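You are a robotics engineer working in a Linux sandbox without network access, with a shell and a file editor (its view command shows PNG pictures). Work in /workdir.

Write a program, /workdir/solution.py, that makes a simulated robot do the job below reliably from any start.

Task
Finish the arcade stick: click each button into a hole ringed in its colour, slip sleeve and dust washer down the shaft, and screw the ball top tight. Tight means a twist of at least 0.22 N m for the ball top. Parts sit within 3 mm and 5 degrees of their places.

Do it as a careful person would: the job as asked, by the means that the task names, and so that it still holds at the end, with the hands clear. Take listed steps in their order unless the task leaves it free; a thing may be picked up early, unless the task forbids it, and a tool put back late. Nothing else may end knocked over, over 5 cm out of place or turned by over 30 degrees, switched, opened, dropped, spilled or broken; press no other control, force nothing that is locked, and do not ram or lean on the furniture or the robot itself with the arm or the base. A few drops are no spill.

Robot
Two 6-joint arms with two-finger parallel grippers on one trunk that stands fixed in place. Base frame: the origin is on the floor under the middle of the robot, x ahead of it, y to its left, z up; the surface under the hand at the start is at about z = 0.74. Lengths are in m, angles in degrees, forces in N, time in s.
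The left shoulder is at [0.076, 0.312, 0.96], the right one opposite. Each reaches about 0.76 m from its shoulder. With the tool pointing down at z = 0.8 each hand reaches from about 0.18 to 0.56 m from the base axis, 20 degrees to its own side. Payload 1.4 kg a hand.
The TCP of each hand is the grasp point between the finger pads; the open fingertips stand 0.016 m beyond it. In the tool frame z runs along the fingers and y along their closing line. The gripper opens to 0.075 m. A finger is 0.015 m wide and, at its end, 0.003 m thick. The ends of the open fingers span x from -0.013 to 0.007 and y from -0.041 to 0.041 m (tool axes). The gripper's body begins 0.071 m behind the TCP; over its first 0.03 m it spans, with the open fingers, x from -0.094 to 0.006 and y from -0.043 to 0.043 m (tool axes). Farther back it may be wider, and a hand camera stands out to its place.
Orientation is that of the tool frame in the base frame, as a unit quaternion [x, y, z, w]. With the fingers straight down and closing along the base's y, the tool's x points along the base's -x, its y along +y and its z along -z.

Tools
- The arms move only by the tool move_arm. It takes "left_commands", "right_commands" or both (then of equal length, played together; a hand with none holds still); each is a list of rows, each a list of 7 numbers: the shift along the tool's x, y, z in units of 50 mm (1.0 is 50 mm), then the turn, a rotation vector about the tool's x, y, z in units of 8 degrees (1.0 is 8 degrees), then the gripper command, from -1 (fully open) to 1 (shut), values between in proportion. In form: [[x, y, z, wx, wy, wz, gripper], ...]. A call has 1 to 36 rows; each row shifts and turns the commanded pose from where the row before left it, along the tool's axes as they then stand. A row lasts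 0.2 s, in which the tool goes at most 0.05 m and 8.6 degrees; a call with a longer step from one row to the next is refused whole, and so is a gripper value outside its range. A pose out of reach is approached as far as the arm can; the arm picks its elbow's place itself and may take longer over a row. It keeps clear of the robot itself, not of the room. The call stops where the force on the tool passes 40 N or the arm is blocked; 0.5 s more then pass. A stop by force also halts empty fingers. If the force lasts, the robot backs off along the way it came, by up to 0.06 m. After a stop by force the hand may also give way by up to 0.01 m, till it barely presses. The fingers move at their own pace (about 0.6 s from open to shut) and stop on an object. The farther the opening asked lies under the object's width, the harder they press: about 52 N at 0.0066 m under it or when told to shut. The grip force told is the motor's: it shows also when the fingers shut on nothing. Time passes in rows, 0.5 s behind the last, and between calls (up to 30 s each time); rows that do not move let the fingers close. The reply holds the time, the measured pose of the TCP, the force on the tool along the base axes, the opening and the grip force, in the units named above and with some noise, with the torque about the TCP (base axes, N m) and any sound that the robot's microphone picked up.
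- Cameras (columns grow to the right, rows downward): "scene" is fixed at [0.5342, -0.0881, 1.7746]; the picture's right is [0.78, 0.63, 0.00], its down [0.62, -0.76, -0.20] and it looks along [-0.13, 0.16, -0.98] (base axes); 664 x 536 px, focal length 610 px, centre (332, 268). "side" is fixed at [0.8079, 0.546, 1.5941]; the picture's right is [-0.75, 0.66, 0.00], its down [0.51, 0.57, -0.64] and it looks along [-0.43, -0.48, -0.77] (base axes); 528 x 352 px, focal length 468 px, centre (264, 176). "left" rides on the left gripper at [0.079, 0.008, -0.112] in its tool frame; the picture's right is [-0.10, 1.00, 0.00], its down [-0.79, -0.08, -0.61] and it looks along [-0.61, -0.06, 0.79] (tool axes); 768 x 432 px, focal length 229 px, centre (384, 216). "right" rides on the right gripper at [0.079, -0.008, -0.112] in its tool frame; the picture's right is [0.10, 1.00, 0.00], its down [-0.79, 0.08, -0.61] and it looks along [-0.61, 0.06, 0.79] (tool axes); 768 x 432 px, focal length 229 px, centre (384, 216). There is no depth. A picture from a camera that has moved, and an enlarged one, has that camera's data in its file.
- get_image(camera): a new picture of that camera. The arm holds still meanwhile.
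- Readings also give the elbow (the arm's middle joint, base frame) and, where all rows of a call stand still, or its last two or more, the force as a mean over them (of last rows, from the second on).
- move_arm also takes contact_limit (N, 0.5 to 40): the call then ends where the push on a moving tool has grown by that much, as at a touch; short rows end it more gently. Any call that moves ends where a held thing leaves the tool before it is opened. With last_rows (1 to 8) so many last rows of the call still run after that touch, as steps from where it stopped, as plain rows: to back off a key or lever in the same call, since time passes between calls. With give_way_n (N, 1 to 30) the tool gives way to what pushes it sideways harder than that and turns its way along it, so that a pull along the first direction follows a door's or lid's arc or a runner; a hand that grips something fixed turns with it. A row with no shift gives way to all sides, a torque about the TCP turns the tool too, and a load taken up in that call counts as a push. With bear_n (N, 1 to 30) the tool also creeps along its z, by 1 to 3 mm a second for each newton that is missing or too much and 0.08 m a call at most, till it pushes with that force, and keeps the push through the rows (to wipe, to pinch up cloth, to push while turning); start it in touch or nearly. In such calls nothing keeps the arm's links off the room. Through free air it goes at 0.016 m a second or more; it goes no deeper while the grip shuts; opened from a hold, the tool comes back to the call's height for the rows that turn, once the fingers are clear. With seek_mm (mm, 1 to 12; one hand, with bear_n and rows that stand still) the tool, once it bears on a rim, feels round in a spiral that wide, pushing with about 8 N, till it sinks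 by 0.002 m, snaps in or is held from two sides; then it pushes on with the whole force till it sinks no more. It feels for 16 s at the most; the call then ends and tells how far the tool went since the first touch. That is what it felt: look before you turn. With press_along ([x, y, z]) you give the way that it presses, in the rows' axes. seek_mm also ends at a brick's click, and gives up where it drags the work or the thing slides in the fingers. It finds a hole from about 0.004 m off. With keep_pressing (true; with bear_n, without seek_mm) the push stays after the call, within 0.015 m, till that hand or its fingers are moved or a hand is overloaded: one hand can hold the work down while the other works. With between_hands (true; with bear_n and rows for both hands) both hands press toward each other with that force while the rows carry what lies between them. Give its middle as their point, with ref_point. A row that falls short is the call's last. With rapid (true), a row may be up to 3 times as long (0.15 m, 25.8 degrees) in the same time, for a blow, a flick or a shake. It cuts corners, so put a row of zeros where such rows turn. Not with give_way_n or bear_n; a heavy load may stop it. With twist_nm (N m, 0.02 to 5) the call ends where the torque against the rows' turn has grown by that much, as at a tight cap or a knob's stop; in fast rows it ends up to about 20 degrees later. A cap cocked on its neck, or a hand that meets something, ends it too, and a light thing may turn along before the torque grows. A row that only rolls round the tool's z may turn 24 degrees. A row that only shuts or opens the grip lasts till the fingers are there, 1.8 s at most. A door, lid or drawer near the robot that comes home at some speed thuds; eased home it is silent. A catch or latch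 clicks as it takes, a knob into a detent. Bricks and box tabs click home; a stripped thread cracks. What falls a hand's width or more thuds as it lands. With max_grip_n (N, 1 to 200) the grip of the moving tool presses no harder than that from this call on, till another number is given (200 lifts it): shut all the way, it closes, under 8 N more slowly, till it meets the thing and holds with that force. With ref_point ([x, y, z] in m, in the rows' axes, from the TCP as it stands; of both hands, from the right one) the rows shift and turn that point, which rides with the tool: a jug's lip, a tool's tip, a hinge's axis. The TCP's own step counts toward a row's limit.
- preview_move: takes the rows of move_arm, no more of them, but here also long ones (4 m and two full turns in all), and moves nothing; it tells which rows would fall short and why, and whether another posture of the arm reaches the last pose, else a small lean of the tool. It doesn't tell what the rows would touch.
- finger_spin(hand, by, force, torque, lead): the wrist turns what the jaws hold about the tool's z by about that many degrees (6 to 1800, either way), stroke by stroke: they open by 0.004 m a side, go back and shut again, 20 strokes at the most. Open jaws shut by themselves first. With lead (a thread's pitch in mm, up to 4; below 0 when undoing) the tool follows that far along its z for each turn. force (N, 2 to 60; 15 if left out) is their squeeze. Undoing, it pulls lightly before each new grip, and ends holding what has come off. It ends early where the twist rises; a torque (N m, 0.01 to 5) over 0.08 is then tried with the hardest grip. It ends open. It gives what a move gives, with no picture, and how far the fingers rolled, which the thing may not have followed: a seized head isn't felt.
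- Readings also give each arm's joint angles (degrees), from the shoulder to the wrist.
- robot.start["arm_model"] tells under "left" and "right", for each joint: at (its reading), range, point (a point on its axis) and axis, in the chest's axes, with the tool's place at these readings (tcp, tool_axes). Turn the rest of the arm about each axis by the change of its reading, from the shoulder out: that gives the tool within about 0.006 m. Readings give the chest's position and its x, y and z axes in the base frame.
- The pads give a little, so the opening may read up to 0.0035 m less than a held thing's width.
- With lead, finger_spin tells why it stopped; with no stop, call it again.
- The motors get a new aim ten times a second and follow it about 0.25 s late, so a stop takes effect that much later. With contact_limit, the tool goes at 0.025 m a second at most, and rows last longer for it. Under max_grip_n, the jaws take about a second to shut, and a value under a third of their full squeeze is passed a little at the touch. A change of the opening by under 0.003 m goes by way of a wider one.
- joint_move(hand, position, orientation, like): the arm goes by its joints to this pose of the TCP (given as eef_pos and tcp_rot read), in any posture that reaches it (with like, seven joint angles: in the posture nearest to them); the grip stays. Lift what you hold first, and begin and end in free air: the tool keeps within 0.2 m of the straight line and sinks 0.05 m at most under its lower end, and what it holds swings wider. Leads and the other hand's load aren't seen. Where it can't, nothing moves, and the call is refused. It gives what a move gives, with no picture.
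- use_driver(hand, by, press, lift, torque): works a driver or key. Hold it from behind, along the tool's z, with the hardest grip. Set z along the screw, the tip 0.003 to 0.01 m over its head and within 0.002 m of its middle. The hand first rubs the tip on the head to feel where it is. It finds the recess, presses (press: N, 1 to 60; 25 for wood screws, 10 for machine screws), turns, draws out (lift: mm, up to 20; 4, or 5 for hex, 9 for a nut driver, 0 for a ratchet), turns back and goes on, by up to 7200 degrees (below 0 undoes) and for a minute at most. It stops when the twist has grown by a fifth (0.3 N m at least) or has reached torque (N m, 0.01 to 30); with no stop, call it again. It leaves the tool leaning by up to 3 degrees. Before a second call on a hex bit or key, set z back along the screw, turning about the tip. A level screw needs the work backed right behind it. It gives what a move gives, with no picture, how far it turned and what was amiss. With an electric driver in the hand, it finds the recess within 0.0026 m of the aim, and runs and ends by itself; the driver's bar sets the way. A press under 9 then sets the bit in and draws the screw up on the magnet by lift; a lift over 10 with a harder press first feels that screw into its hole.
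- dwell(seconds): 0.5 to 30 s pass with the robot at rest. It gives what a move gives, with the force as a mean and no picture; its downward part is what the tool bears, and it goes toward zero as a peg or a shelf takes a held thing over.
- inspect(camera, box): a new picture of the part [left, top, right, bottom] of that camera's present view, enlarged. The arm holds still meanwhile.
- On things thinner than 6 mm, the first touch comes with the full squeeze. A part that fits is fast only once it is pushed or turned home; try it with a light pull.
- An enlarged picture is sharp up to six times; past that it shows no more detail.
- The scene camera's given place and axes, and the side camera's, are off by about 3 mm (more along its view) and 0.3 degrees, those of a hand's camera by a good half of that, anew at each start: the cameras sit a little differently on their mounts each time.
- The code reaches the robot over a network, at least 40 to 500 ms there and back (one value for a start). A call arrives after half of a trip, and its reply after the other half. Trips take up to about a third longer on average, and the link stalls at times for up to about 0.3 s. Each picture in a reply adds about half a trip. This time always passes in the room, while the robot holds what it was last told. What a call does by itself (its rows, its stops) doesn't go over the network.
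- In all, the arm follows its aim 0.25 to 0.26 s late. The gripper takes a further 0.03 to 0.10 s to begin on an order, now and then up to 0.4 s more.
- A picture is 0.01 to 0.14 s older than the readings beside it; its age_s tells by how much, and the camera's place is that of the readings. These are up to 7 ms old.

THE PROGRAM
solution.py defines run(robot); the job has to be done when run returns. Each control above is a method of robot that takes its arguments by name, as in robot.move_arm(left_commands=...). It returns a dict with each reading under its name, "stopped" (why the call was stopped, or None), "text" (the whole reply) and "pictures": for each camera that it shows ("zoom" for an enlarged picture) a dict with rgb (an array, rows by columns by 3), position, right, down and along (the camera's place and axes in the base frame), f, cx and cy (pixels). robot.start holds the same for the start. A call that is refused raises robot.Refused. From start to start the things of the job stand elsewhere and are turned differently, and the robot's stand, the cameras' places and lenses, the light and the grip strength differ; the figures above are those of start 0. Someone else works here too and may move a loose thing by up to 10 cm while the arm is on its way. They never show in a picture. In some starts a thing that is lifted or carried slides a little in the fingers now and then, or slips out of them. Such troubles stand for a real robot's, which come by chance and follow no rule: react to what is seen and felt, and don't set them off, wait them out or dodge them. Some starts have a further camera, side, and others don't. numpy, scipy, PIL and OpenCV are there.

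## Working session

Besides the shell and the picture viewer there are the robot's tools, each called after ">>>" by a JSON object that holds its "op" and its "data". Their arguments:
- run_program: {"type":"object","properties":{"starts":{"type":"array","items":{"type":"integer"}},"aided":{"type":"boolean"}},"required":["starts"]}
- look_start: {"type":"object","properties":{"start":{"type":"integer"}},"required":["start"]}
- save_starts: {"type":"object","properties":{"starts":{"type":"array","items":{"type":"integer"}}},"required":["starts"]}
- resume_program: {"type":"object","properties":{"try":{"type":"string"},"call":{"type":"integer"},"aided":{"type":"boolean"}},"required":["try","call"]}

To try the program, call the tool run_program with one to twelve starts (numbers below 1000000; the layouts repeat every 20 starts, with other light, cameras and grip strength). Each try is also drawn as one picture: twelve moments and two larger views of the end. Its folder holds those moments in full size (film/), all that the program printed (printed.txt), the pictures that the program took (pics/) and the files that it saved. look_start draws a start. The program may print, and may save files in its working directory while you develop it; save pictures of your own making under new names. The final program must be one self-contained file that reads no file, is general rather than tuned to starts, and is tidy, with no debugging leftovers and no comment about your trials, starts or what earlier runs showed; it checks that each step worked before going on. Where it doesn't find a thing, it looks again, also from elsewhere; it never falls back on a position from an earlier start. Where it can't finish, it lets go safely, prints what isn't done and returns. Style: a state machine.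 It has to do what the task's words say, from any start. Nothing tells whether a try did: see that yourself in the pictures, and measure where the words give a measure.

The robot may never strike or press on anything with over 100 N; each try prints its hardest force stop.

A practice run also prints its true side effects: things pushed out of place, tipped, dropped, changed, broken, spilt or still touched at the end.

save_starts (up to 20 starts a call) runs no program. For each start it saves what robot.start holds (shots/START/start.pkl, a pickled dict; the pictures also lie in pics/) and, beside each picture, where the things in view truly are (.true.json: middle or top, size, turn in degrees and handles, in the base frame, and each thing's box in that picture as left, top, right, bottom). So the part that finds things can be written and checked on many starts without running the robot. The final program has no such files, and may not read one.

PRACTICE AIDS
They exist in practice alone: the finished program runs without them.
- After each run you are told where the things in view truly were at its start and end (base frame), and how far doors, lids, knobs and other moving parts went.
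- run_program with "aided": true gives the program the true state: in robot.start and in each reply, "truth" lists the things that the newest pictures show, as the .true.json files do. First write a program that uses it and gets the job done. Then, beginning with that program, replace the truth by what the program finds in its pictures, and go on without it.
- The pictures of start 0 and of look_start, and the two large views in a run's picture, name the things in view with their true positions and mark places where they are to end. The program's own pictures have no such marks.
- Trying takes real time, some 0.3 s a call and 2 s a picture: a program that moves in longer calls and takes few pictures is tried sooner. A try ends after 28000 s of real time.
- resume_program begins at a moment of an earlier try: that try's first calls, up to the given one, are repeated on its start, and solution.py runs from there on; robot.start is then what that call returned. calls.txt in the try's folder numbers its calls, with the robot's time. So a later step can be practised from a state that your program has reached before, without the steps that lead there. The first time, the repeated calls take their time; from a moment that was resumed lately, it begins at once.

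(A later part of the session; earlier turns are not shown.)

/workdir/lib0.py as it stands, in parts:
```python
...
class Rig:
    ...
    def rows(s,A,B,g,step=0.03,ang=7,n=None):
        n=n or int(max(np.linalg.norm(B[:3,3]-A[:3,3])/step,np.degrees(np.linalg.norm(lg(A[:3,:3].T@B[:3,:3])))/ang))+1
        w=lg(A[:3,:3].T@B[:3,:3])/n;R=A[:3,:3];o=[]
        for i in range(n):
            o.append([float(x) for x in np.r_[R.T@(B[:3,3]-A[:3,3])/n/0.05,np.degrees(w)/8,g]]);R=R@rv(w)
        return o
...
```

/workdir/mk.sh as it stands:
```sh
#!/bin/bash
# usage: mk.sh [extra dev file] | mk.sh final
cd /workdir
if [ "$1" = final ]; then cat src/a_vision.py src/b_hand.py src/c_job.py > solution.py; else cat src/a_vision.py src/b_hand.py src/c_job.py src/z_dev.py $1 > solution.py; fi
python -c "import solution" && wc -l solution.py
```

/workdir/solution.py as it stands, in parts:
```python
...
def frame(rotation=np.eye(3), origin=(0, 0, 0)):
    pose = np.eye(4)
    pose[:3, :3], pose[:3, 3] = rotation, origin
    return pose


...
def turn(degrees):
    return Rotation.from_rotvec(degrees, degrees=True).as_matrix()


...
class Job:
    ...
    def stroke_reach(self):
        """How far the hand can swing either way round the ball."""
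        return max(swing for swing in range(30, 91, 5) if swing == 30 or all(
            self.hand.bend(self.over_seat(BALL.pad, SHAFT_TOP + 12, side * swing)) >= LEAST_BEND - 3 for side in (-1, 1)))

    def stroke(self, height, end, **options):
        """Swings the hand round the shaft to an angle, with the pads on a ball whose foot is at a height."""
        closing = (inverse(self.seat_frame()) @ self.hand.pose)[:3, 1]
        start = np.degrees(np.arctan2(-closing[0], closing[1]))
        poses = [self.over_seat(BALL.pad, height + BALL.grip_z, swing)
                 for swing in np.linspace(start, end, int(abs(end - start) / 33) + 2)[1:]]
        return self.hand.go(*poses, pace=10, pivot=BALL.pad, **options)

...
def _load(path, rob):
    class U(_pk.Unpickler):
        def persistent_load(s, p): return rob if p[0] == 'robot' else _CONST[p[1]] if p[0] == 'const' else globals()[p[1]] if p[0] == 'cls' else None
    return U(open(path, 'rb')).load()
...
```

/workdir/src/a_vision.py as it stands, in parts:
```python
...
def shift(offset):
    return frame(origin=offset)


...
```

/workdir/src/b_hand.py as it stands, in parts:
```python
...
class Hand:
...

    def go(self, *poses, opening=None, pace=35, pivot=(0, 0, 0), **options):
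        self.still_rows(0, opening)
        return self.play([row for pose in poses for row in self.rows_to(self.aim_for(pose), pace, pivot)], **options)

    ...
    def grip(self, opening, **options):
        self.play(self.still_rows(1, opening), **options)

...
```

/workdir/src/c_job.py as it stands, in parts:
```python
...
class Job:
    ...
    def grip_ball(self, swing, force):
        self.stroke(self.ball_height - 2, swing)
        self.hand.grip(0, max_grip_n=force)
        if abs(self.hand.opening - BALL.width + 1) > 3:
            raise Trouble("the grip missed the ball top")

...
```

```bash
cd /workdir && sed -n 290,312p src/c_job.py; cat st.py st2.py; grep -n -A90 "start_thread" runs/016_start42/printed.txt | cut -c1-200 | head -150
```

```text
        axis = rotation @ self.held[:3, 2]
        rotation = turn(unit(np.cross(axis, UP)) * angle_between(axis, UP)) @ rotation
        return placed(rotation, self.held[:3, 3], foot)

    def seat_frame(self):
        """The frame at the seat whose x is the direction in which the arm stretches out."""
        return frame(turn(UP * self.hand.heading(self.seat.point)), self.seat.point)

    def steer(self, outward, height, tip=0, gain=0.9):
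        """Moves the held part's foot toward a place of the seat's frame, with its near side tipped down."""
        seat = self.seat_frame()
        foot = apply(seat, (outward, 0, height))
        self.hand.nudge(turn_about(foot, -tip * seat[:3, 1]) @ self.held_pose(foot), self.held[:3, 3], gain)
        self.feel_held()

    def foot(self):
        """Where the held part's foot is in the seat's frame."""
        return (inverse(self.seat_frame()) @ self.hand.pose @ self.held)[:3, 3]

    def comes_loose(self):
        """Pulls lightly at the held part and tells whether it rises."""
        hand = self.hand
        height = hand.pose[2, 3]
import sys,re,glob,collections
for r in sorted(sum([glob.glob('runs/'+a+'*') for a in sys.argv[1:]],[])):
    L=[l.rstrip() for l in open(r+'/printed.txt') if l.strip()]
    st=collections.Counter(); cur=''; notes=[]; tz=[]; heard=collections.Counter(); bo=collections.Counter()
    for l in L:
        if l.startswith('=='):
            w=l.split(); cur=w[2]; st[cur]+=1; n=w[1]; what=' '.join(w[3:5])
            if cur=='back_off': bo[what]+=1
        if l.startswith(('Setback','Not done','Trace')): notes.append(n+' '+l)
        if cur=='tighten' and ' Tz ' in l: tz.append(float(l.split(' Tz ')[1].split()[0]))
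        m=re.search(r"heard[^']*",l)
        if m: heard[(cur,m.group(0)[:50])]+=1
        if cur in('carry','line_up','back_off') and ' fit ' in l and 'moved' in l:
            v=[float(x) for x in re.search(r'moved\(([^)]*)',l).group(1).split()]; a=[float(x) for x in re.search(r'ax\(([^)]*)',l).group(1).split()]
            if max(map(abs,v))>3 or abs(a[1])>5: notes.append(cur+' '+l.strip())
    print(r[5:],L[-1],'| fin' if any('finished' in l for l in L) else '| NOT FIN','Tz',tz and max(tz),dict(bo),dict(heard))
    for x in notes: print('    ',x)
import sys,re,glob,collections,numpy as np
for r in sorted(sum([glob.glob('runs/'+a+'*') for a in sys.argv[1:]],[])):
    cur=''; out=[]; t0=0; hdr=''
    for l in open(r+'/printed.txt'):
        if l.startswith('=='):
            cur=l.split()[2]
            if cur=='screw': hdr=' '.join(l.split()[8:10])
        m=re.match(r'  #(\d+) (\d+)s . at\(([^)]*)\) lag\(([^)]*)\) (\S+) F\(([^)]*)\) Tz (\S+) w (\S+) elb (\d+)(.*)',l)
        if m:
            t=int(m.group(2))
            if cur=='screw': out.append((t-t0,np.linalg.norm([float(x) for x in m.group(4).split()][:2]),float(m.group(8)),int(m.group(9)),'stopped' in m.group(10)))
            t0=t
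    o=np.array(out)
    print(r[5:],hdr,'n',len(o),'elb',o[:,3].min(),'dt',np.percentile(o[:,0],[75,100]),'lag',np.percentile(o[:,1],[50,90,100]).round(1),'empty',(o[:,2]<20).sum(),'stops',o[:,4].sum())
130:== #108 start_thread ball top left (-6.0 85.0) lean 12 swing -60 tries 0
131-  #109 117s l at(-4.6 86.9 52.2) lag(0.0 -0.2 3.1) 1.1 F(0.3 0.1 2.7) Tz 0.05 w 33.5 elb 61  
132-  #110 118s l at(-5.4 87.6 53.3) lag(-0.7 0.6 -11.9) 0.4 F(-2.6 3.1 -7.5) Tz 0.06 w 33.5 elb 60  
133-  #111 120s l at(-4.7 86.7 52.8) lag(0.0 -0.4 -0.5) 0.5 F(1.3 -0.1 1.1) Tz 0.05 w 33.5 elb 60  
134-  #112 121s l at(-5.8 86.6 52.7) lag(-1.1 -0.4 -0.6) 0.3 F(1.1 0.5 -0.3) Tz 0.01 w 63.2 elb 60  
135-    #113 pnp 355 0.82 jump(-0.5 -0.1 -0.0) 0.5
136-    #114 fit ball top 0.98 tool(0.2 0.6 6.3) ax(-11.7 0.5) moved(0.3 0.1 -0.3)
137-    placed 31.0 -> 30.949666183683178
138-== #114 screw ball top left (-6.0 85.0) lean 12 swing -60 tries 0
139-  #115 127s l at(-8.8 81.2 52.5) lag(-1.5 -1.8 1.4) 0.2 F(-5.6 3.1 -1.0) Tz -0.05 w 63.2 elb 58  
140-  #116 130s l at(-8.9 81.8 50.3) lag(-1.6 -1.1 -0.8) 0.3 F(-1.6 0.2 -0.4) Tz 0.01 w 34.0 elb 57  
141-  #117 136s l at(-3.8 88.7 48.6) lag(0.9 1.7 -0.5) 1.0 F(-2.2 1.8 0.4) Tz 0.05 w 34.0 elb 59  
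142-  #118 137s l at(-3.6 88.5 49.7) lag(1.1 1.5 0.6) 1.1 F(-1.9 1.3 -0.5) Tz 0.01 w 62.8 elb 58  
143-    #119 pnp 344 0.82 jump(0.2 0.2 0.1) 0.1
144-    #120 fit ball top 0.95 tool(-3.7 -0.6 4.3) ax(-11.1 -0.1) moved(0.4 0.1 0.2)
145-    placed 30.949666183683178 -> 30.409810692769454
146-== #120 screw ball top left (-6.0 85.0) lean 12 swing -60 tries 1
147-  #121 144s l at(-7.6 80.8 52.9) lag(-0.3 -2.2 2.3) 0.5 F(-2.8 0.9 0.2) Tz -0.05 w 62.8 elb 56  
148-  #122 147s l at(-8.4 81.9 50.4) lag(-1.1 -1.1 -0.2) 0.3 F(-1.1 -0.5 -0.6) Tz -0.03 w 34.0 elb 57  
149-  #123 152s l at(-3.6 89.0 49.5) lag(1.1 2.0 1.0) 1.0 F(0.1 -0.4 0.3) Tz 0.09 w 34.0 elb 59  
150-  #124 154s l at(-4.2 87.4 49.0) lag(0.4 0.3 0.5) 0.6 F(-0.3 -0.3 -0.5) Tz 0.01 w 62.8 elb 59  
151-    #125 pnp 343 0.81 jump(-0.4 -0.2 0.0) 0.0
152-    #126 fit ball top 0.94 tool(-1.8 -0.4 3.9) ax(-11.6 0.1) moved(0.4 0.0 0.1)
153-    placed 30.409810692769454 -> 29.918304110974503
154-== #126 screw ball top left (-6.0 85.0) lean 12 swing -60 tries 2
155-  #127 160s l at(-6.4 78.9 51.2) lag(0.9 -4.1 1.2) 0.6 F(-3.8 4.6 -0.9) Tz -0.03 w 62.8 elb 56  
156-  #128 163s l at(-9.1 81.0 50.8) lag(-1.8 -2.0 0.8) 0.9 F(-1.1 0.9 0.4) Tz 0.03 w 33.9 elb 55  
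157-  #129 169s l at(-3.5 89.5 49.1) lag(1.1 2.4 1.0) 1.3 F(-4.3 2.3 0.5) Tz 0.10 w 33.9 elb 58  
158-  #130 170s l at(-3.2 87.9 49.4) lag(1.5 0.8 1.3) 1.0 F(-2.0 0.9 0.1) Tz 0.05 w 63.1 elb 57  
159-    #131 pnp 352 0.84 jump(0.3 0.3 0.1) 0.1
160-    #132 fit ball top 0.93 tool(-3.4 -1.3 5.2) ax(-11.3 -0.3) moved(0.4 0.0 0.1)
161-    placed 29.918304110974503 -> 29.355741595199078
162-== #132 screw ball top left (-6.0 85.0) lean 12 swing -60 tries 3
163-  #133 176s l at(-7.1 78.2 51.1) lag(0.2 -4.8 1.6) 0.5 F(-3.0 2.2 -0.1) Tz -0.02 w 63.1 elb 56  
164-  #134 180s l at(-9.0 80.6 51.1) lag(-1.7 -2.4 1.6) 0.8 F(-0.6 -0.5 0.3) Tz 0.02 w 33.8 elb 56  
165-  #135 185s l at(-2.6 90.5 49.0) lag(2.0 3.4 1.5) 1.4 F(-2.3 3.0 0.4) Tz 0.05 w 33.8 elb 58  
166-  #136 186s l at(-2.6 85.9 48.9) lag(2.1 -1.1 1.4) 0.5 F(5.3 -2.6 0.3) Tz -0.03 w 63.0 elb 58  
167-    #137 pnp 350 0.82 jump(-0.3 0.0 0.1) 0.0
168-    #138 fit ball top 0.99 tool(-1.9 -2.7 3.9) ax(-11.8 0.2) moved(0.4 0.0 0.1)
169-    placed 29.355741595199078 -> 28.897290520369026
170-== #138 screw ball top left (-6.0 85.0) lean 12 swing -60 tries 4
171-  #139 193s l at(-5.5 76.9 50.8) lag(1.8 -6.0 1.8) 0.4 F(5.0 -2.5 0.3) Tz -0.07 w 63.0 elb 55  
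172-  #140 196s l at(-8.9 80.8 49.8) lag(-1.6 -2.2 0.7) 1.0 F(3.0 -1.5 0.7) Tz 0.07 w 34.0 elb 55  
173-  #141 202s l at(-3.3 89.8 47.5) lag(1.4 2.7 0.4) 1.5 F(-5.9 3.9 0.1) Tz 0.05 w 34.0 elb 57  
174-  #142 203s l at(-3.1 86.7 47.5) lag(1.6 -0.4 0.4) 0.9 F(-1.5 0.8 -0.2) Tz 0.02 w 62.9 elb 57  
175-    #143 pnp 350 0.84 jump(0.1 -0.2 -0.0) 0.1
176-    #144 fit ball top 0.99 tool(-2.5 -2.0 4.0) ax(-11.2 -0.3) moved(0.4 0.0 0.1)
177-    placed 28.897290520369026 -> 28.401162940138192
178-== #144 screw ball top left (-6.0 85.0) lean 12 swing -60 tries 5
179-  #145 209s l at(-5.7 77.5 50.2) lag(1.6 -5.5 1.7) 0.4 F(-3.6 2.0 -0.5) Tz -0.07 w 62.9 elb 55  
180-  #146 212s l at(-9.2 80.3 48.1) lag(-1.9 -2.7 -0.4) 1.2 F(-0.7 -0.1 0.4) Tz -0.03 w 34.2 elb 55  
181-  #147 219s l at(-2.5 89.7 46.4) lag(2.1 2.7 -0.1) 1.7 F(5.4 -2.8 1.9) Tz 0.06 w 34.2 elb 57  
182-  #148 220s l at(-2.9 85.6 46.0) lag(1.8 -1.4 -0.5) 0.6 F(0.2 0.1 0.4) Tz 0.02 w 63.0 elb 57  
183-    #149 pnp 354 0.83 jump(-0.2 -0.2 -0.3) 0.0
184-    #150 fit ball top 0.98 tool(-1.0 -2.3 2.6) ax(-11.8 -0.5) moved(0.4 0.1 0.2)
185-    placed 28.401162940138192 -> 27.86582103564315
186-== #150 screw ball top left (-6.0 85.0) lean 12 swing -60 tries 6
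187-  #151 227s l at(-4.5 75.4 51.5) lag(2.8 -7.6 3.5) 0.6 F(3.6 -1.2 0.6) Tz -0.02 w 63.0 elb 53  
188-  #152 230s l at(-9.0 80.5 47.6) lag(-1.7 -2.5 -0.4) 1.4 F(1.8 -0.1 0.6) Tz 0.01 w 34.1 elb 54  
189-  #153 236s l at(-3.1 89.4 46.0) lag(1.6 2.3 0.0) 1.8 F(1.5 -0.1 0.0) Tz 0.06 w 34.1 elb 56  
190-  #154 237s l at(-1.9 86.9 45.5) lag(2.8 -0.1 -0.5) 1.3 F(-0.8 1.3 -0.1) Tz 0.01 w 63.2 elb 56  
191-    #155 pnp 347 0.83 jump(0.1 0.5 0.2) 0.0
192-    #156 fit ball top 0.98 tool(-3.6 -2.4 3.6) ax(-11.2 -0.7) moved(0.3 0.1 0.1)
193-    placed 27.86582103564315 -> 27.441947736554013
194-== #156 screw ball top left (-6.0 85.0) lean 12 swing -60 tries 7
195-  #157 244s l at(-3.7 75.2 48.5) lag(3.6 -7.8 0.9) 0.7 F(0.3 -0.2 1.3) Tz -0.06 w 63.2 elb 54  
196-  #158 247s l at(-9.2 80.2 44.7) lag(-1.9 -2.7 -2.9) 1.7 F(-5.3 2.9 0.4) Tz 0.03 w 34.1 elb 54  
197-  #159 253s l at(-2.3 90.5 42.8) lag(2.4 3.4 -2.7) 2.3 F(-0.7 2.2 0.3) Tz 0.04 w 34.2 elb 56  
198-  #160 254s l at(-0.4 85.7 42.2) lag(4.3 -1.3 -3.3) 1.1 F(1.7 -0.3 -0.3) Tz 0.03 w 63.1 elb 56  
199-    #161 pnp 346 0.82 jump(0.0 0.1 -0.4) 0.1
200-    #162 fit ball top 0.99 tool(-3.6 -4.3 0.3) ax(-11.6 -0.6) moved(0.3 0.0 0.2)
201-    placed 27.441947736554013 -> 27.025772011045632
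202-== #162 screw ball top left (-6.0 85.0) lean 12 swing -60 tries 8
203-  #163 260s l at(-3.3 75.1 48.4) lag(4.0 -7.9 1.3) 0.6 F(6.1 -4.2 0.5) Tz 0.01 w 63.1 elb 54  
204-  #164 264s l at(-9.5 79.0 47.5) lag(-2.2 -4.0 0.3) 1.6 F(1.2 -1.4 2.8) Tz 0.01 w 34.3 elb 54  
205-  #165 269s l at(-1.7 91.0 45.7) lag(3.0 3.9 0.6) 2.4 F(3.3 -1.3 1.9) Tz 0.08 w 34.2 elb 55  
206-  #166 270s l at(-0.7 83.8 44.5) lag(4.0 -3.2 -0.7) 1.0 F(0.7 -0.7 0.0) Tz 0.06 w 63.1 elb 55  
207-    #167 pnp 361 0.84 jump(-0.2 -0.1 0.4) 0.1
208-    #168 fit ball top 0.98 tool(-0.9 -5.0 3.0) ax(-11.4 -0.3) moved(0.4 0.0 0.2)
209-    placed 27.025772011045632 -> 26.41187858821887
210-== #168 screw ball top left (-6.0 85.0) lean 12 swing -60 tries 9
211-  #169 277s l at(-1.7 74.1 48.5) lag(5.6 -8.9 2.0) 0.8 F(-0.7 -1.2 0.6) Tz -0.03 w 63.1 elb 53  
212-  #170 280s l at(-9.2 79.3 46.7) lag(-1.8 -3.6 0.1) 1.8 F(0.1 0.3 1.0) Tz 0.03 w 34.4 elb 53  
213-  #171 286s l at(-1.6 90.9 44.4) lag(3.1 3.8 -0.2) 2.2 F(2.8 0.3 0.5) Tz 0.04 w 34.4 elb 55  
214-  #172 287s l at(-0.4 86.4 44.0) lag(4.3 -0.7 -0.6) 1.2 F(-1.1 0.1 -0.1) Tz 0.02 w 63.5 elb 55  
215-    #173 pnp 349 0.82 jump(-0.4 0.5 -0.1) 0.0
216-    #174 fit ball top 0.98 tool(-3.5 -3.7 3.1) ax(-11.5 -0.7) moved(0.4 0.0 -0.0)
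217-    placed 26.41187858821887 -> 25.99958728213673
218-== #174 screw ball top left (-6.0 85.0) lean 12 swing -60 tries 10
219-  #175 294s l at(-2.8 74.0 48.3) lag(4.5 -9.0 2.2) 1.0 F(-5.9 4.3 -1.0) Tz -0.03 w 63.5 elb 52  
220-  #176 297s l at(-10.0 79.2 45.6) lag(-2.7 -3.7 -0.6) 2.1 F(-0.4 -0.4 1.0) Tz 0.01 w 34.5 elb 52  
```

```bash
cd /workdir && python st2.py 016 015; cat > st4.py <<'E'
import sys,re,glob,numpy as np
for r in sorted(sum([glob.glob('runs/'+a+'*') for a in sys.argv[1:]],[])):
    cur=''; k=0; out=[]
    for l in open(r+'/printed.txt'):
        if l.startswith('=='):
            cur=l.split()[2]; k=0
            if cur=='screw': hdr=' '.join(l.split()[8:10])
        m=re.match(r'  #(\d+) (\d+)s . at\(([^)]*)\) lag\(([^)]*)\) (\S+) F\(([^)]*)\) Tz (\S+) w (\S+) elb (\d+)(.*)',l)
        if m and cur=='screw':
            if k==0: out.append('(%s|%s|%s)'%(m.group(4),m.group(5),m.group(9)))
            k+=1
    print(r[5:],hdr,' '.join(out[::2]))
E
python st4.py 016 015; sed -n 1,400p runs/016_start42/calls.txt | sed -n '112,124p' | cut -c1-400
```

```text
015_start40 lean 10 n 51 elb 67.0 dt [6. 7.] lag [2.2 3.4 5.7] empty 0 stops 1.0
015_start41 lean 10 n 55 elb 83.0 dt [6. 6.] lag [ 6.7  7.7 41.3] empty 2 stops 2.0
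015_start42 lean 13 n 51 elb 57.0 dt [6. 7.] lag [1.4 2.6 3.7] empty 0 stops 1.0
015_start43 lean 10 n 55 elb 92.0 dt [6. 7.] lag [ 6.1  7.4 40.7] empty 2 stops 2.0
015_start44 lean 10 n 51 elb 100.0 dt [6. 7.] lag [2.4 4.6 5.3] empty 0 stops 1.0
015_start45 lean 10 n 55 elb 86.0 dt [6. 7.] lag [ 7.2  9.9 36.3] empty 2 stops 2.0
015_start46 lean 10 n 51 elb 102.0 dt [6. 7.] lag [2.9 4.1 5.1] empty 0 stops 1.0
015_start47 lean 10 n 51 elb 90.0 dt [6. 7.] lag [4.6 7.1 7.8] empty 0 stops 1.0
015_start48 lean 10 n 51 elb 80.0 dt [6. 8.] lag [ 6.1  7.3 38. ] empty 2 stops 2.0
015_start49 lean 10 n 79 elb 101.0 dt [6. 7.] lag [14.1 38.1 41.6] empty 20 stops 2.0
015_start50 lean 10 n 55 elb 91.0 dt [6. 6.] lag [ 6.2  7.5 38.9] empty 2 stops 2.0
015_start51 lean 10 n 55 elb 78.0 dt [7. 9.] lag [ 6.2  9.2 39.9] empty 2 stops 2.0
016_start42 lean 12 n 48 elb 51.0 dt [6. 7.] lag [ 3.7  8.2 12.1] empty 0 stops 1.0
016_start46 lean 10 n 48 elb 103.0 dt [6. 7.] lag [1.5 3.1 4.7] empty 0 stops 1.0
016_start49 lean 10 n 48 elb 103.0 dt [6. 7.] lag [2.  4.5 6.2] empty 0 stops 1.0
016_start51 lean 10 n 48 elb 80.0 dt [6. 7.] lag [1.9 4.1 5.8] empty 0 stops 1.0
015_start40 lean 10 (1.0 -0.7 0.4|1.6|67)
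015_start41 lean 10 (10.7 18.3 3.7|17.1|85)
015_start42 lean 13 (0.9 0.4 2.7|2.1|58)
015_start43 lean 10 (12.5 16.7 3.6|15.9|92)
015_start44 lean 10 (2.0 1.2 2.3|2.0|100)
015_start45 lean 10 (16.7 18.8 3.9|16.7|87)
015_start46 lean 10 (1.7 0.4 2.2|1.8|102)
015_start47 lean 10 (4.5 0.9 2.8|2.7|90)
015_start48 lean 10 (16.6 18.2 3.8|13.5|80)
015_start49 lean 10 (11.3 17.1 3.2|11.1|102)
015_start50 lean 10 (12.8 17.8 1.7|11.3|92)
015_start51 lean 10 (13.9 16.8 3.4|7.7|80)
016_start42 lean 12 (-1.5 -1.8 1.4|0.2|58) (0.9 -4.1 1.2|0.6|56) (1.8 -6.0 1.8|0.4|55) (2.8 -7.6 3.5|0.6|53) (4.0 -7.9 1.3|0.6|54) (4.5 -9.0 2.2|1.0|52)
016_start46 lean 10 (-0.9 -0.8 -1.8|0.5|103) (-1.5 0.4 -2.7|0.2|104) (-3.0 -0.4 -1.2|0.2|104) (-3.5 1.6 -1.7|0.3|104) (-3.4 0.3 -2.0|0.1|104) (-4.4 1.7 -1.9|0.7|105)
016_start49 lean 10 (-1.2 -2.0 -1.0|0.4|105) (0.6 -1.6 -2.3|0.3|105) (1.4 -2.4 -3.1|0.3|105) (2.4 -2.4 -4.7|0.1|105) (4.1 -3.8 -5.4|0.2|104) (4.3 -3.0 -6.7|0.5|104)
016_start51 lean 10 (-1.2 -1.2 -2.0|0.3|80) (0.1 0.7 -1.9|0.6|80) (-0.1 0.1 -1.1|0.6|80) (-1.5 2.6 -1.1|1.0|81) (-0.3 2.7 -1.0|0.9|81) (-0.5 3.2 -0.1|0.7|82)
112 120.7 s move_arm
113 121.0 s get_image
114 121.5 s inspect
115 127.3 s move_arm
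116 130.3 s move_arm
117 135.9 s move_arm
118 137.1 s move_arm
119 137.4 s get_image
120 137.9 s inspect
121 143.7 s move_arm
122 146.7 s move_arm
123 152.3 s move_arm
124 153.5 s move_arm
```

```bash
cd /workdir && cat > st5.py <<'E'
import sys,re,glob,numpy as np
for r in sorted(sum([glob.glob('runs/'+a+'*') for a in sys.argv[1:]],[])):
    cur=''; k=0; out={'l':[],'r':[]}
    for l in open(r+'/printed.txt'):
        if l.startswith('=='):
            cur=l.split()[2]; k=0
        m=re.match(r'  #(\d+) (\d+)s (.) at\(([^)]*)\) lag\(([^)]*)\) (\S+) F\(([^)]*)\) Tz (\S+) w (\S+) elb (\d+)(.*)',l)
        if m and cur in('carry',):
            if k==0: out[m.group(3)].append('(%s|%s)'%(m.group(5),m.group(6)))
            k+=1
    print(r[5:]); print('   L',' '.join(out['l'])); print('   R',' '.join(out['r']))
E
python st5.py 015_start4[0-7]; grep -A60 "start_thread" runs/016_start49/printed.txt | grep -v "fit\|placed" | cut -c1-200 | head -50;  grep -A40 "tries 10" runs/016_start49/printed.txt | grep -v "fit\|placed" | cut -c1-200
```

```text
015_start40
   L (0.6 0.5 5.4|0.7) (1.3 -0.7 1.1|0.6) (1.9 -0.5 2.6|0.5) (1.8 0.7 3.9|0.8) (-0.8 0.1 -3.2|0.6) (-0.9 -1.3 -2.2|0.2) (-0.5 0.4 -4.4|0.3)
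   R (-1.4 1.0 1.8|0.3) (-0.8 1.2 1.2|0.2) (-1.7 0.1 -0.2|0.5) (-1.1 0.7 -1.0|0.2) (0.4 0.9 4.1|0.3) (-0.8 0.4 3.9|0.3)
015_start41
   L (0.2 -0.7 2.7|0.7) (2.2 0.0 4.2|0.6) (1.0 -1.3 3.9|0.6) (1.4 -0.1 3.9|0.6) (-0.6 0.4 -1.7|0.4) (-0.3 0.1 -0.3|0.2) (-0.4 0.7 -3.6|0.5)
   R (-0.6 -0.6 3.9|0.6) (-0.3 -0.3 2.1|0.4) (-1.0 0.5 2.6|0.3) (0.7 -0.4 3.4|0.5) (0.0 -1.3 1.4|0.3) (0.8 -1.0 2.8|0.3)
015_start42
   L (0.9 -0.3 3.4|0.4) (0.8 -0.7 4.2|0.5) (2.0 1.7 6.2|0.5) (-1.2 1.8 -2.5|0.7) (-0.9 1.4 1.7|0.2) (-1.4 2.0 -2.6|0.8)
   R (-1.6 1.5 1.2|0.6) (0.8 -1.0 2.2|0.3) (2.5 -0.6 3.0|0.3) (1.2 0.4 4.3|0.7) (-0.7 2.1 0.8|0.5) (-0.2 -2.0 2.1|0.7) (-0.9 -0.6 2.7|0.3)
015_start43
   L (1.3 0.7 3.9|0.7) (1.1 -0.1 1.5|0.3) (-0.4 -1.3 2.8|0.2) (-1.4 -0.0 3.1|0.4) (-0.4 0.5 -2.3|0.5) (0.5 -0.5 -1.3|0.3) (-0.7 1.3 -2.0|0.9)
   R (0.7 -2.4 1.2|0.4) (-0.8 -1.5 -0.4|0.3) (-1.1 -1.6 0.8|0.3) (0.7 -0.8 1.5|0.4) (-0.6 -1.0 2.2|0.3) (-0.5 -0.0 2.9|0.4)
015_start44
   L (1.4 -0.3 3.6|0.6) (0.9 -0.2 2.4|0.5) (0.8 1.0 0.9|0.5) (4.4 1.3 2.3|0.8) (1.7 1.5 -2.8|0.4) (0.1 0.9 0.7|0.3) (-0.1 -0.4 -2.7|0.4)
   R (-0.8 0.4 1.1|0.4) (0.6 -0.9 1.5|0.4) (-0.3 1.0 -0.2|0.4) (-0.2 0.1 0.9|0.4) (-0.0 1.0 2.0|0.3) (-1.5 -0.1 1.4|0.2)
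015_start45
   L (-0.2 -1.5 2.8|0.3) (-0.6 -1.0 3.4|0.3) (0.7 -0.6 4.7|0.6) (-0.4 0.2 1.7|0.6) (0.1 -0.2 -1.5|0.3) (-1.5 -2.1 -1.2|0.3) (0.6 0.8 -2.9|0.4)
   R (2.4 -1.3 3.9|0.6) (-0.4 -1.9 2.0|0.6) (0.1 0.7 2.4|0.5) (0.2 -1.7 0.6|0.5) (0.7 0.1 2.4|0.4) (-1.1 -0.4 1.3|0.4)
015_start46
   L (-0.8 -0.6 1.3|0.3) (0.1 -0.4 2.6|0.5) (0.5 -0.7 4.8|0.3) (1.7 -1.3 4.0|0.6) (0.7 -1.6 1.3|0.5) (-0.3 -0.9 2.6|0.5) (-0.7 -2.1 0.9|0.4)
   R (-0.7 -2.4 1.0|0.6) (0.4 0.3 1.8|0.6) (-0.3 -1.0 2.3|0.4) (-0.4 -3.6 3.4|0.5) (-0.2 -3.0 3.8|0.7) (-1.3 -1.6 1.7|0.6)
015_start47
   L (0.8 -0.6 2.1|0.5) (-0.2 0.0 2.3|0.4) (-0.1 -1.1 2.6|0.5) (-0.5 0.7 2.1|0.2) (0.6 -0.1 0.2|0.4) (-0.1 -0.2 0.6|0.2) (-1.5 -0.7 0.5|0.4)
   R (0.1 -0.9 1.4|0.4) (0.1 -0.5 0.2|0.6) (1.0 0.1 0.4|0.5) (0.0 0.5 0.2|0.5) (1.5 -0.5 0.4|0.5) (1.2 0.2 -0.5|0.5)
== #114 start_thread ball top left (-6.0 85.0) lean 10 swing -70 tries 0
  #115 110s l at(-4.0 88.3 52.9) lag(0.8 1.5 3.7) 0.7 F(-5.4 3.8 -0.4) Tz 0.06 w 34.2 elb 103  
  #116 112s l at(-5.4 88.4 54.8) lag(-0.6 1.6 -11.1) 0.3 F(-2.2 2.3 -8.7) Tz 0.03 w 34.2 elb 103  
  #117 113s l at(-4.2 87.8 53.1) lag(0.5 1.0 -1.7) 0.4 F(-5.4 3.9 0.9) Tz -0.01 w 34.2 elb 103  
  #118 114s l at(-4.7 87.5 53.4) lag(0.1 0.7 -1.4) 0.4 F(-1.0 0.9 -0.3) Tz -0.01 w 62.8 elb 103  
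    #119 pnp 340 0.84 jump(-0.1 0.5 0.0) 0.8
== #120 screw ball top left (-6.0 85.0) lean 10 swing -70 tries 0
  #121 120s l at(-8.4 81.2 50.3) lag(-1.2 -2.0 -1.0) 0.4 F(-1.6 0.4 -0.5) Tz -0.01 w 62.8 elb 105  
  #122 123s l at(-7.0 81.9 51.3) lag(0.2 -1.2 0.0) 0.2 F(1.2 -0.8 0.0) Tz 0.02 w 34.5 elb 105  
  #123 128s l at(-4.1 88.9 50.0) lag(0.6 2.1 0.8) 0.6 F(-1.5 1.3 0.9) Tz 0.03 w 34.5 elb 103  
  #124 130s l at(-4.4 87.4 50.2) lag(0.4 0.6 1.0) 0.5 F(-0.2 0.6 0.5) Tz -0.02 w 63.5 elb 103  
    #125 pnp 343 0.84 jump(-0.1 0.1 0.2) 0.1
== #126 screw ball top left (-6.0 85.0) lean 10 swing -70 tries 1
  #127 136s l at(-8.5 80.9 49.5) lag(-1.3 -2.3 -1.2) 0.6 F(2.8 -0.4 0.1) Tz -0.05 w 63.5 elb 105  
  #128 139s l at(-7.3 82.6 49.8) lag(-0.1 -0.6 -0.9) 0.2 F(-1.3 -0.3 -0.2) Tz 0.01 w 34.5 elb 105  
  #129 144s l at(-3.9 88.6 49.0) lag(0.9 1.9 0.3) 1.1 F(2.0 -0.4 1.3) Tz 0.06 w 34.5 elb 103  
  #130 146s l at(-3.9 88.4 48.6) lag(0.9 1.6 -0.1) 0.6 F(1.1 -0.7 0.8) Tz 0.04 w 62.6 elb 103  
    #131 pnp 335 0.84 jump(-0.2 0.2 -0.1) 0.0
== #132 screw ball top left (-6.0 85.0) lean 10 swing -70 tries 2
  #133 152s l at(-6.7 81.5 47.9) lag(0.6 -1.6 -2.3) 0.3 F(-0.3 0.2 1.8) Tz 0.04 w 62.6 elb 105  
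  #134 155s l at(-8.0 81.6 48.4) lag(-0.8 -1.6 -1.8) 0.4 F(-0.2 0.1 0.9) Tz 0.03 w 34.7 elb 105  
  #135 160s l at(-4.1 89.0 47.5) lag(0.7 2.2 -0.7) 1.0 F(-1.9 1.2 0.3) Tz 0.04 w 34.7 elb 103  
  #136 162s l at(-3.9 88.7 47.5) lag(0.8 1.9 -0.7) 0.6 F(-0.4 0.7 1.2) Tz 0.00 w 62.4 elb 103  
    #137 pnp 334 0.85 jump(0.1 0.2 0.1) 0.0
== #138 screw ball top left (-6.0 85.0) lean 10 swing -70 tries 3
  #139 168s l at(-6.4 81.9 46.7) lag(0.9 -1.3 -3.0) 0.2 F(-1.8 0.4 -0.7) Tz -0.02 w 62.4 elb 105  
  #140 171s l at(-6.9 83.5 47.0) lag(0.3 0.3 -2.7) 0.4 F(0.6 0.0 0.4) Tz -0.01 w 34.3 elb 105  
  #141 176s l at(-4.4 88.2 46.0) lag(0.4 1.4 -1.7) 1.0 F(1.0 0.0 2.8) Tz 0.06 w 34.1 elb 103  
  #142 177s l at(-4.5 87.8 45.8) lag(0.3 0.9 -1.9) 0.5 F(-0.6 0.8 0.3) Tz 0.00 w 63.6 elb 103  
    #143 pnp 334 0.83 jump(-0.1 -0.2 -0.1) 0.1
== #144 screw ball top left (-6.0 85.0) lean 10 swing -70 tries 4
  #145 184s l at(-5.8 80.7 46.1) lag(1.4 -2.4 -3.1) 0.3 F(-1.6 -0.1 -0.6) Tz -0.04 w 63.6 elb 105  
  #146 186s l at(-7.6 81.9 47.0) lag(-0.3 -1.2 -2.2) 0.3 F(1.8 -1.2 0.4) Tz -0.04 w 34.3 elb 105  
  #147 192s l at(-3.9 89.5 46.3) lag(0.9 2.7 -1.0) 1.3 F(-0.4 -0.5 -0.3) Tz 0.05 w 34.3 elb 103  
  #148 194s l at(-3.1 88.3 45.6) lag(1.6 1.5 -1.6) 0.7 F(-0.2 0.7 0.0) Tz 0.02 w 63.3 elb 103  
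    #149 pnp 333 0.83 jump(0.1 0.1 0.1) 0.0
== #150 screw ball top left (-6.0 85.0) lean 10 swing -70 tries 5
  #151 200s l at(-4.8 80.3 44.9) lag(2.4 -2.9 -3.8) 0.3 F(-0.8 0.7 0.0) Tz 0.00 w 63.3 elb 104  
  #152 203s l at(-7.5 82.0 44.7) lag(-0.2 -1.1 -4.0) 0.6 F(-0.6 -0.9 -0.5) Tz 0.01 w 34.1 elb 105  
  #153 209s l at(-3.7 89.1 44.0) lag(1.1 2.3 -2.7) 1.2 F(-0.8 1.0 0.7) Tz 0.07 w 34.1 elb 103  
  #154 210s l at(-2.8 87.0 43.6) lag(2.0 0.2 -3.1) 0.5 F(0.5 0.0 0.1) Tz 0.03 w 63.0 elb 103  
    #155 pnp 333 0.83 jump(-0.1 -0.0 -0.2) 0.1
== #156 screw ball top left (-6.0 85.0) lean 10 swing -70 tries 6
  #157 216s l at(-4.8 80.8 43.4) lag(2.4 -2.4 -4.7) 0.1 F(-1.2 0.0 -0.2) Tz -0.01 w 63.0 elb 105  
  #158 219s l at(-7.3 82.2 43.3) lag(-0.0 -1.0 -4.8) 0.6 F(-0.7 -0.4 0.4) Tz -0.06 w 34.2 elb 105  
  #159 225s l at(-4.0 88.6 42.9) lag(0.8 1.8 -3.4) 1.4 F(1.7 -1.1 2.3) Tz 0.06 w 34.2 elb 103  
  #160 226s l at(-3.6 87.9 42.8) lag(1.2 1.1 -3.4) 0.9 F(-1.6 1.2 0.0) Tz 0.00 w 63.1 elb 103  
== #180 screw ball top left (-6.0 85.0) lean 10 swing -70 tries 10
  #181 280s l at(-2.9 80.2 39.5) lag(4.3 -3.0 -6.7) 0.5 F(1.0 -1.2 -2.0) Tz -0.02 w 62.6 elb 104  
  #182 283s l at(-6.8 82.3 39.0) lag(0.4 -0.9 -7.2) 1.3 F(-0.1 0.1 -0.3) Tz 0.02 w 33.0 elb 104  
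  #183 289s l at(-4.0 88.0 38.0) lag(0.8 1.3 -6.2) 1.8 F(2.9 0.0 0.8) Tz 0.08 w 33.0 elb 103  
  #184 290s l at(-2.7 87.5 38.1) lag(2.1 0.7 -6.1) 1.7 F(-0.1 -0.6 -0.1) Tz 0.06 w 62.9 elb 103  
    #185 pnp 323 0.84 jump(-0.4 0.3 -0.1) 0.1
== #186 screw ball top left (-6.0 85.0) lean 10 swing -70 tries 11
  #187 296s l at(-2.7 79.0 38.5) lag(4.6 -4.2 -7.2) 0.4 F(-1.4 -0.1 0.4) Tz -0.04 w 62.9 elb 104  
  #188 299s l at(-6.9 82.9 37.8) lag(0.3 -0.3 -7.9) 1.5 F(0.6 -0.3 -0.1) Tz -0.01 w 33.0 elb 104  
  #189 304s l at(-7.9 88.1 36.7) lag(-2.6 3.8 -7.1) 57.0 F(-0.2 0.8 -0.5) Tz -0.03 w 32.8 elb 103 stopped in row 18 (left hand): the torque grew by the amount asked; the commanded pose is now the meas
  #190 305s l at(-7.8 88.2 36.8) lag(0.1 0.1 0.1) 0.0 F(-0.1 -0.2 -0.6) Tz -0.06 w 62.6 elb 103  
    #191 pnp 359 0.77 jump(0.3 -0.8 0.2) 0.6
== #192 tighten ball top left (-6.0 85.0) lean 10 swing -70 tries 12
  #193 308s l at(-8.6 83.3 43.6) lag(-0.4 -1.9 -1.8) 0.5 F(0.7 -0.4 -0.1) Tz -0.03 w 62.6 elb 104  
  #194 309s l at(-8.1 85.7 43.4) lag(0.1 0.5 -2.0) 0.8 F(0.9 -1.9 0.2) Tz 0.02 w 33.7 elb 105  
  #195 311s l at(-8.0 85.9 43.5) lag(0.0 0.6 -1.9) 2.3 F(-0.6 -0.7 0.1) Tz 0.20 w 33.7 elb 105  
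  #196 312s l at(-8.3 85.6 43.4) lag(-0.3 0.2 -2.0) 2.6 F(0.2 -1.5 -0.1) Tz 0.22 w 33.7 elb 105  
  #197 313s l at(-8.3 85.8 43.4) lag(-0.3 0.3 -2.0) 2.9 F(-0.2 -1.4 -0.1) Tz 0.30 w 33.7 elb 105  
  #198 314s l at(-8.3 86.0 43.4) lag(-0.4 0.4 -2.0) 3.2 F(-0.7 -0.5 -0.2) Tz 0.30 w 33.7 elb 105  
  #199 316s l at(-8.3 86.1 43.5) lag(-0.5 0.4 -1.9) 3.3 F(-0.9 -1.0 0.4) Tz 0.35 w 33.7 elb 105  
  #200 317s l at(-8.2 86.3 43.4) lag(-0.5 0.5 -2.0) 3.7 F(-1.3 -0.7 -0.2) Tz 0.37 w 33.7 elb 104  
  #201 318s l at(-8.4 86.3 43.4) lag(-0.7 0.4 -2.0) 3.8 F(-1.1 -1.6 -1.2) Tz 0.44 w 33.7 elb 104  
  #202 320s l at(-8.4 86.3 43.4) lag(-0.8 0.4 -2.0) 4.2 F(-0.3 -1.2 -0.6) Tz 0.46 w 33.7 elb 104  
  #203 321s l at(-7.7 87.8 43.2) lag(0.0 1.8 -2.2) 1.6 F(-2.0 -0.9 -0.2) Tz 0.04 w 62.6 elb 104  
    #204 pnp 433 0.88 jump(-0.3 -0.8 -0.6) 0.4
== #205 plan ball top left (-6.0 85.0) lean 10 swing -70 tries 12
== #205 finish ball top left (-6.0 85.0) lean 10 swing -70 tries 12
  #206 323s l at(-6.8 85.0 45.6) lag(1.2 -0.3 0.7) 0.8 F(-0.4 0.2 0.0) Tz 0.03 w 74.7 elb 104  
  #207 326s l at(-101.7 400.9 160.6) lag(-4.4 -1.8 -1.4) 0.6 F(-1.6 -2.3 -2.1) Tz 0.02 w 74.7 elb 114  
== #207 report ball top left (-6.0 85.0) lean 10 swing -70 tries 12
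The arcade stick is finished.
END calls 207 wall 526
```

```bash
cd /workdir && cat > t30.py <<'E'
import sys,glob,numpy as np,importlib.util
for run in ['016_start42','016_start46','016_start49','016_start51']:
    spec=importlib.util.spec_from_file_location('S','runs/%s/solution.py'%run); S=importlib.util.module_from_spec(spec); sys.modules['S']=S; spec.loader.exec_module(S)
    tot={d:np.zeros(3) for d in (2,3,4)}; n=0
    for f in sorted(glob.glob('runs/%s/snap/*.pkl'%run)):
        job,name=S._load(f,None)
        if name!='screw': continue
        n+=1
        h=job.hand; rows=[]
        def play(r,**o): rows.extend(r); return True
        h.play=play; a0=h.aim.copy()
        reach=job.stroke_reach()
        job.stroke(job.ball_height-2,reach); h.read=h.aim.copy(); job.stroke(job.ball_height-4,-reach)
        for d in tot:
            a=a0.copy()
            for r in rows:
                r=np.round(r,d); a=a@S.frame(S.turn(r[3:6]*8),r[:3]*50)
            tot[d]+=h.base[:3,:3]@(a-h.aim)[:3,3]
    print(run,n,tot)
E
python t30.py
```

```text
016_start42 12 {2: array([-1.48, -0.23,  6.14]), 3: array([-1.37,  0.77,  2.07]), 4: array([ 0.08, -0.07,  0.  ])}
016_start46 12 {2: array([3.14, 6.26, 5.53]), 3: array([0.22, 0.5 , 1.86]), 4: array([-0.02,  0.26, -0.01])}
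016_start49 12 {2: array([ -7.77, -13.33,   8.21]), 3: array([1.21, 0.76, 2.66]), 4: array([-0.25, -0.17,  0.08])}
016_start51 12 {2: array([3.4 , 1.91, 6.01]), 3: array([ 0.3 , -1.32, -0.05]), 4: array([ 0.01,  0.04, -0.04])}
```

```bash
cd /workdir && python - <<'E'
p='src/b_hand.py'; s=open(p).read()
s=s.replace('''    def go(self, *poses,''','''    def trim(self):
        """In free air, takes half of the lag for an error of the reckoned aim, so that none builds up."""
        self.aim = shift((self.read - self.aim)[:3, 3] / 2) @ self.aim

    def go(self, *poses,''')
open(p,'w').write(s)
p='src/c_job.py'; s=open(p).read()
s=s.replace('''        self.stroke(self.ball_height - 2, swing)
        self.hand.grip(0, max_grip_n=force)''','''        self.stroke(self.ball_height - 2, swing)
        self.hand.trim()
        self.hand.grip(0, max_grip_n=force)''')
open(p,'w').write(s)
E
./mk.sh
```

```text
1543 solution.py
```

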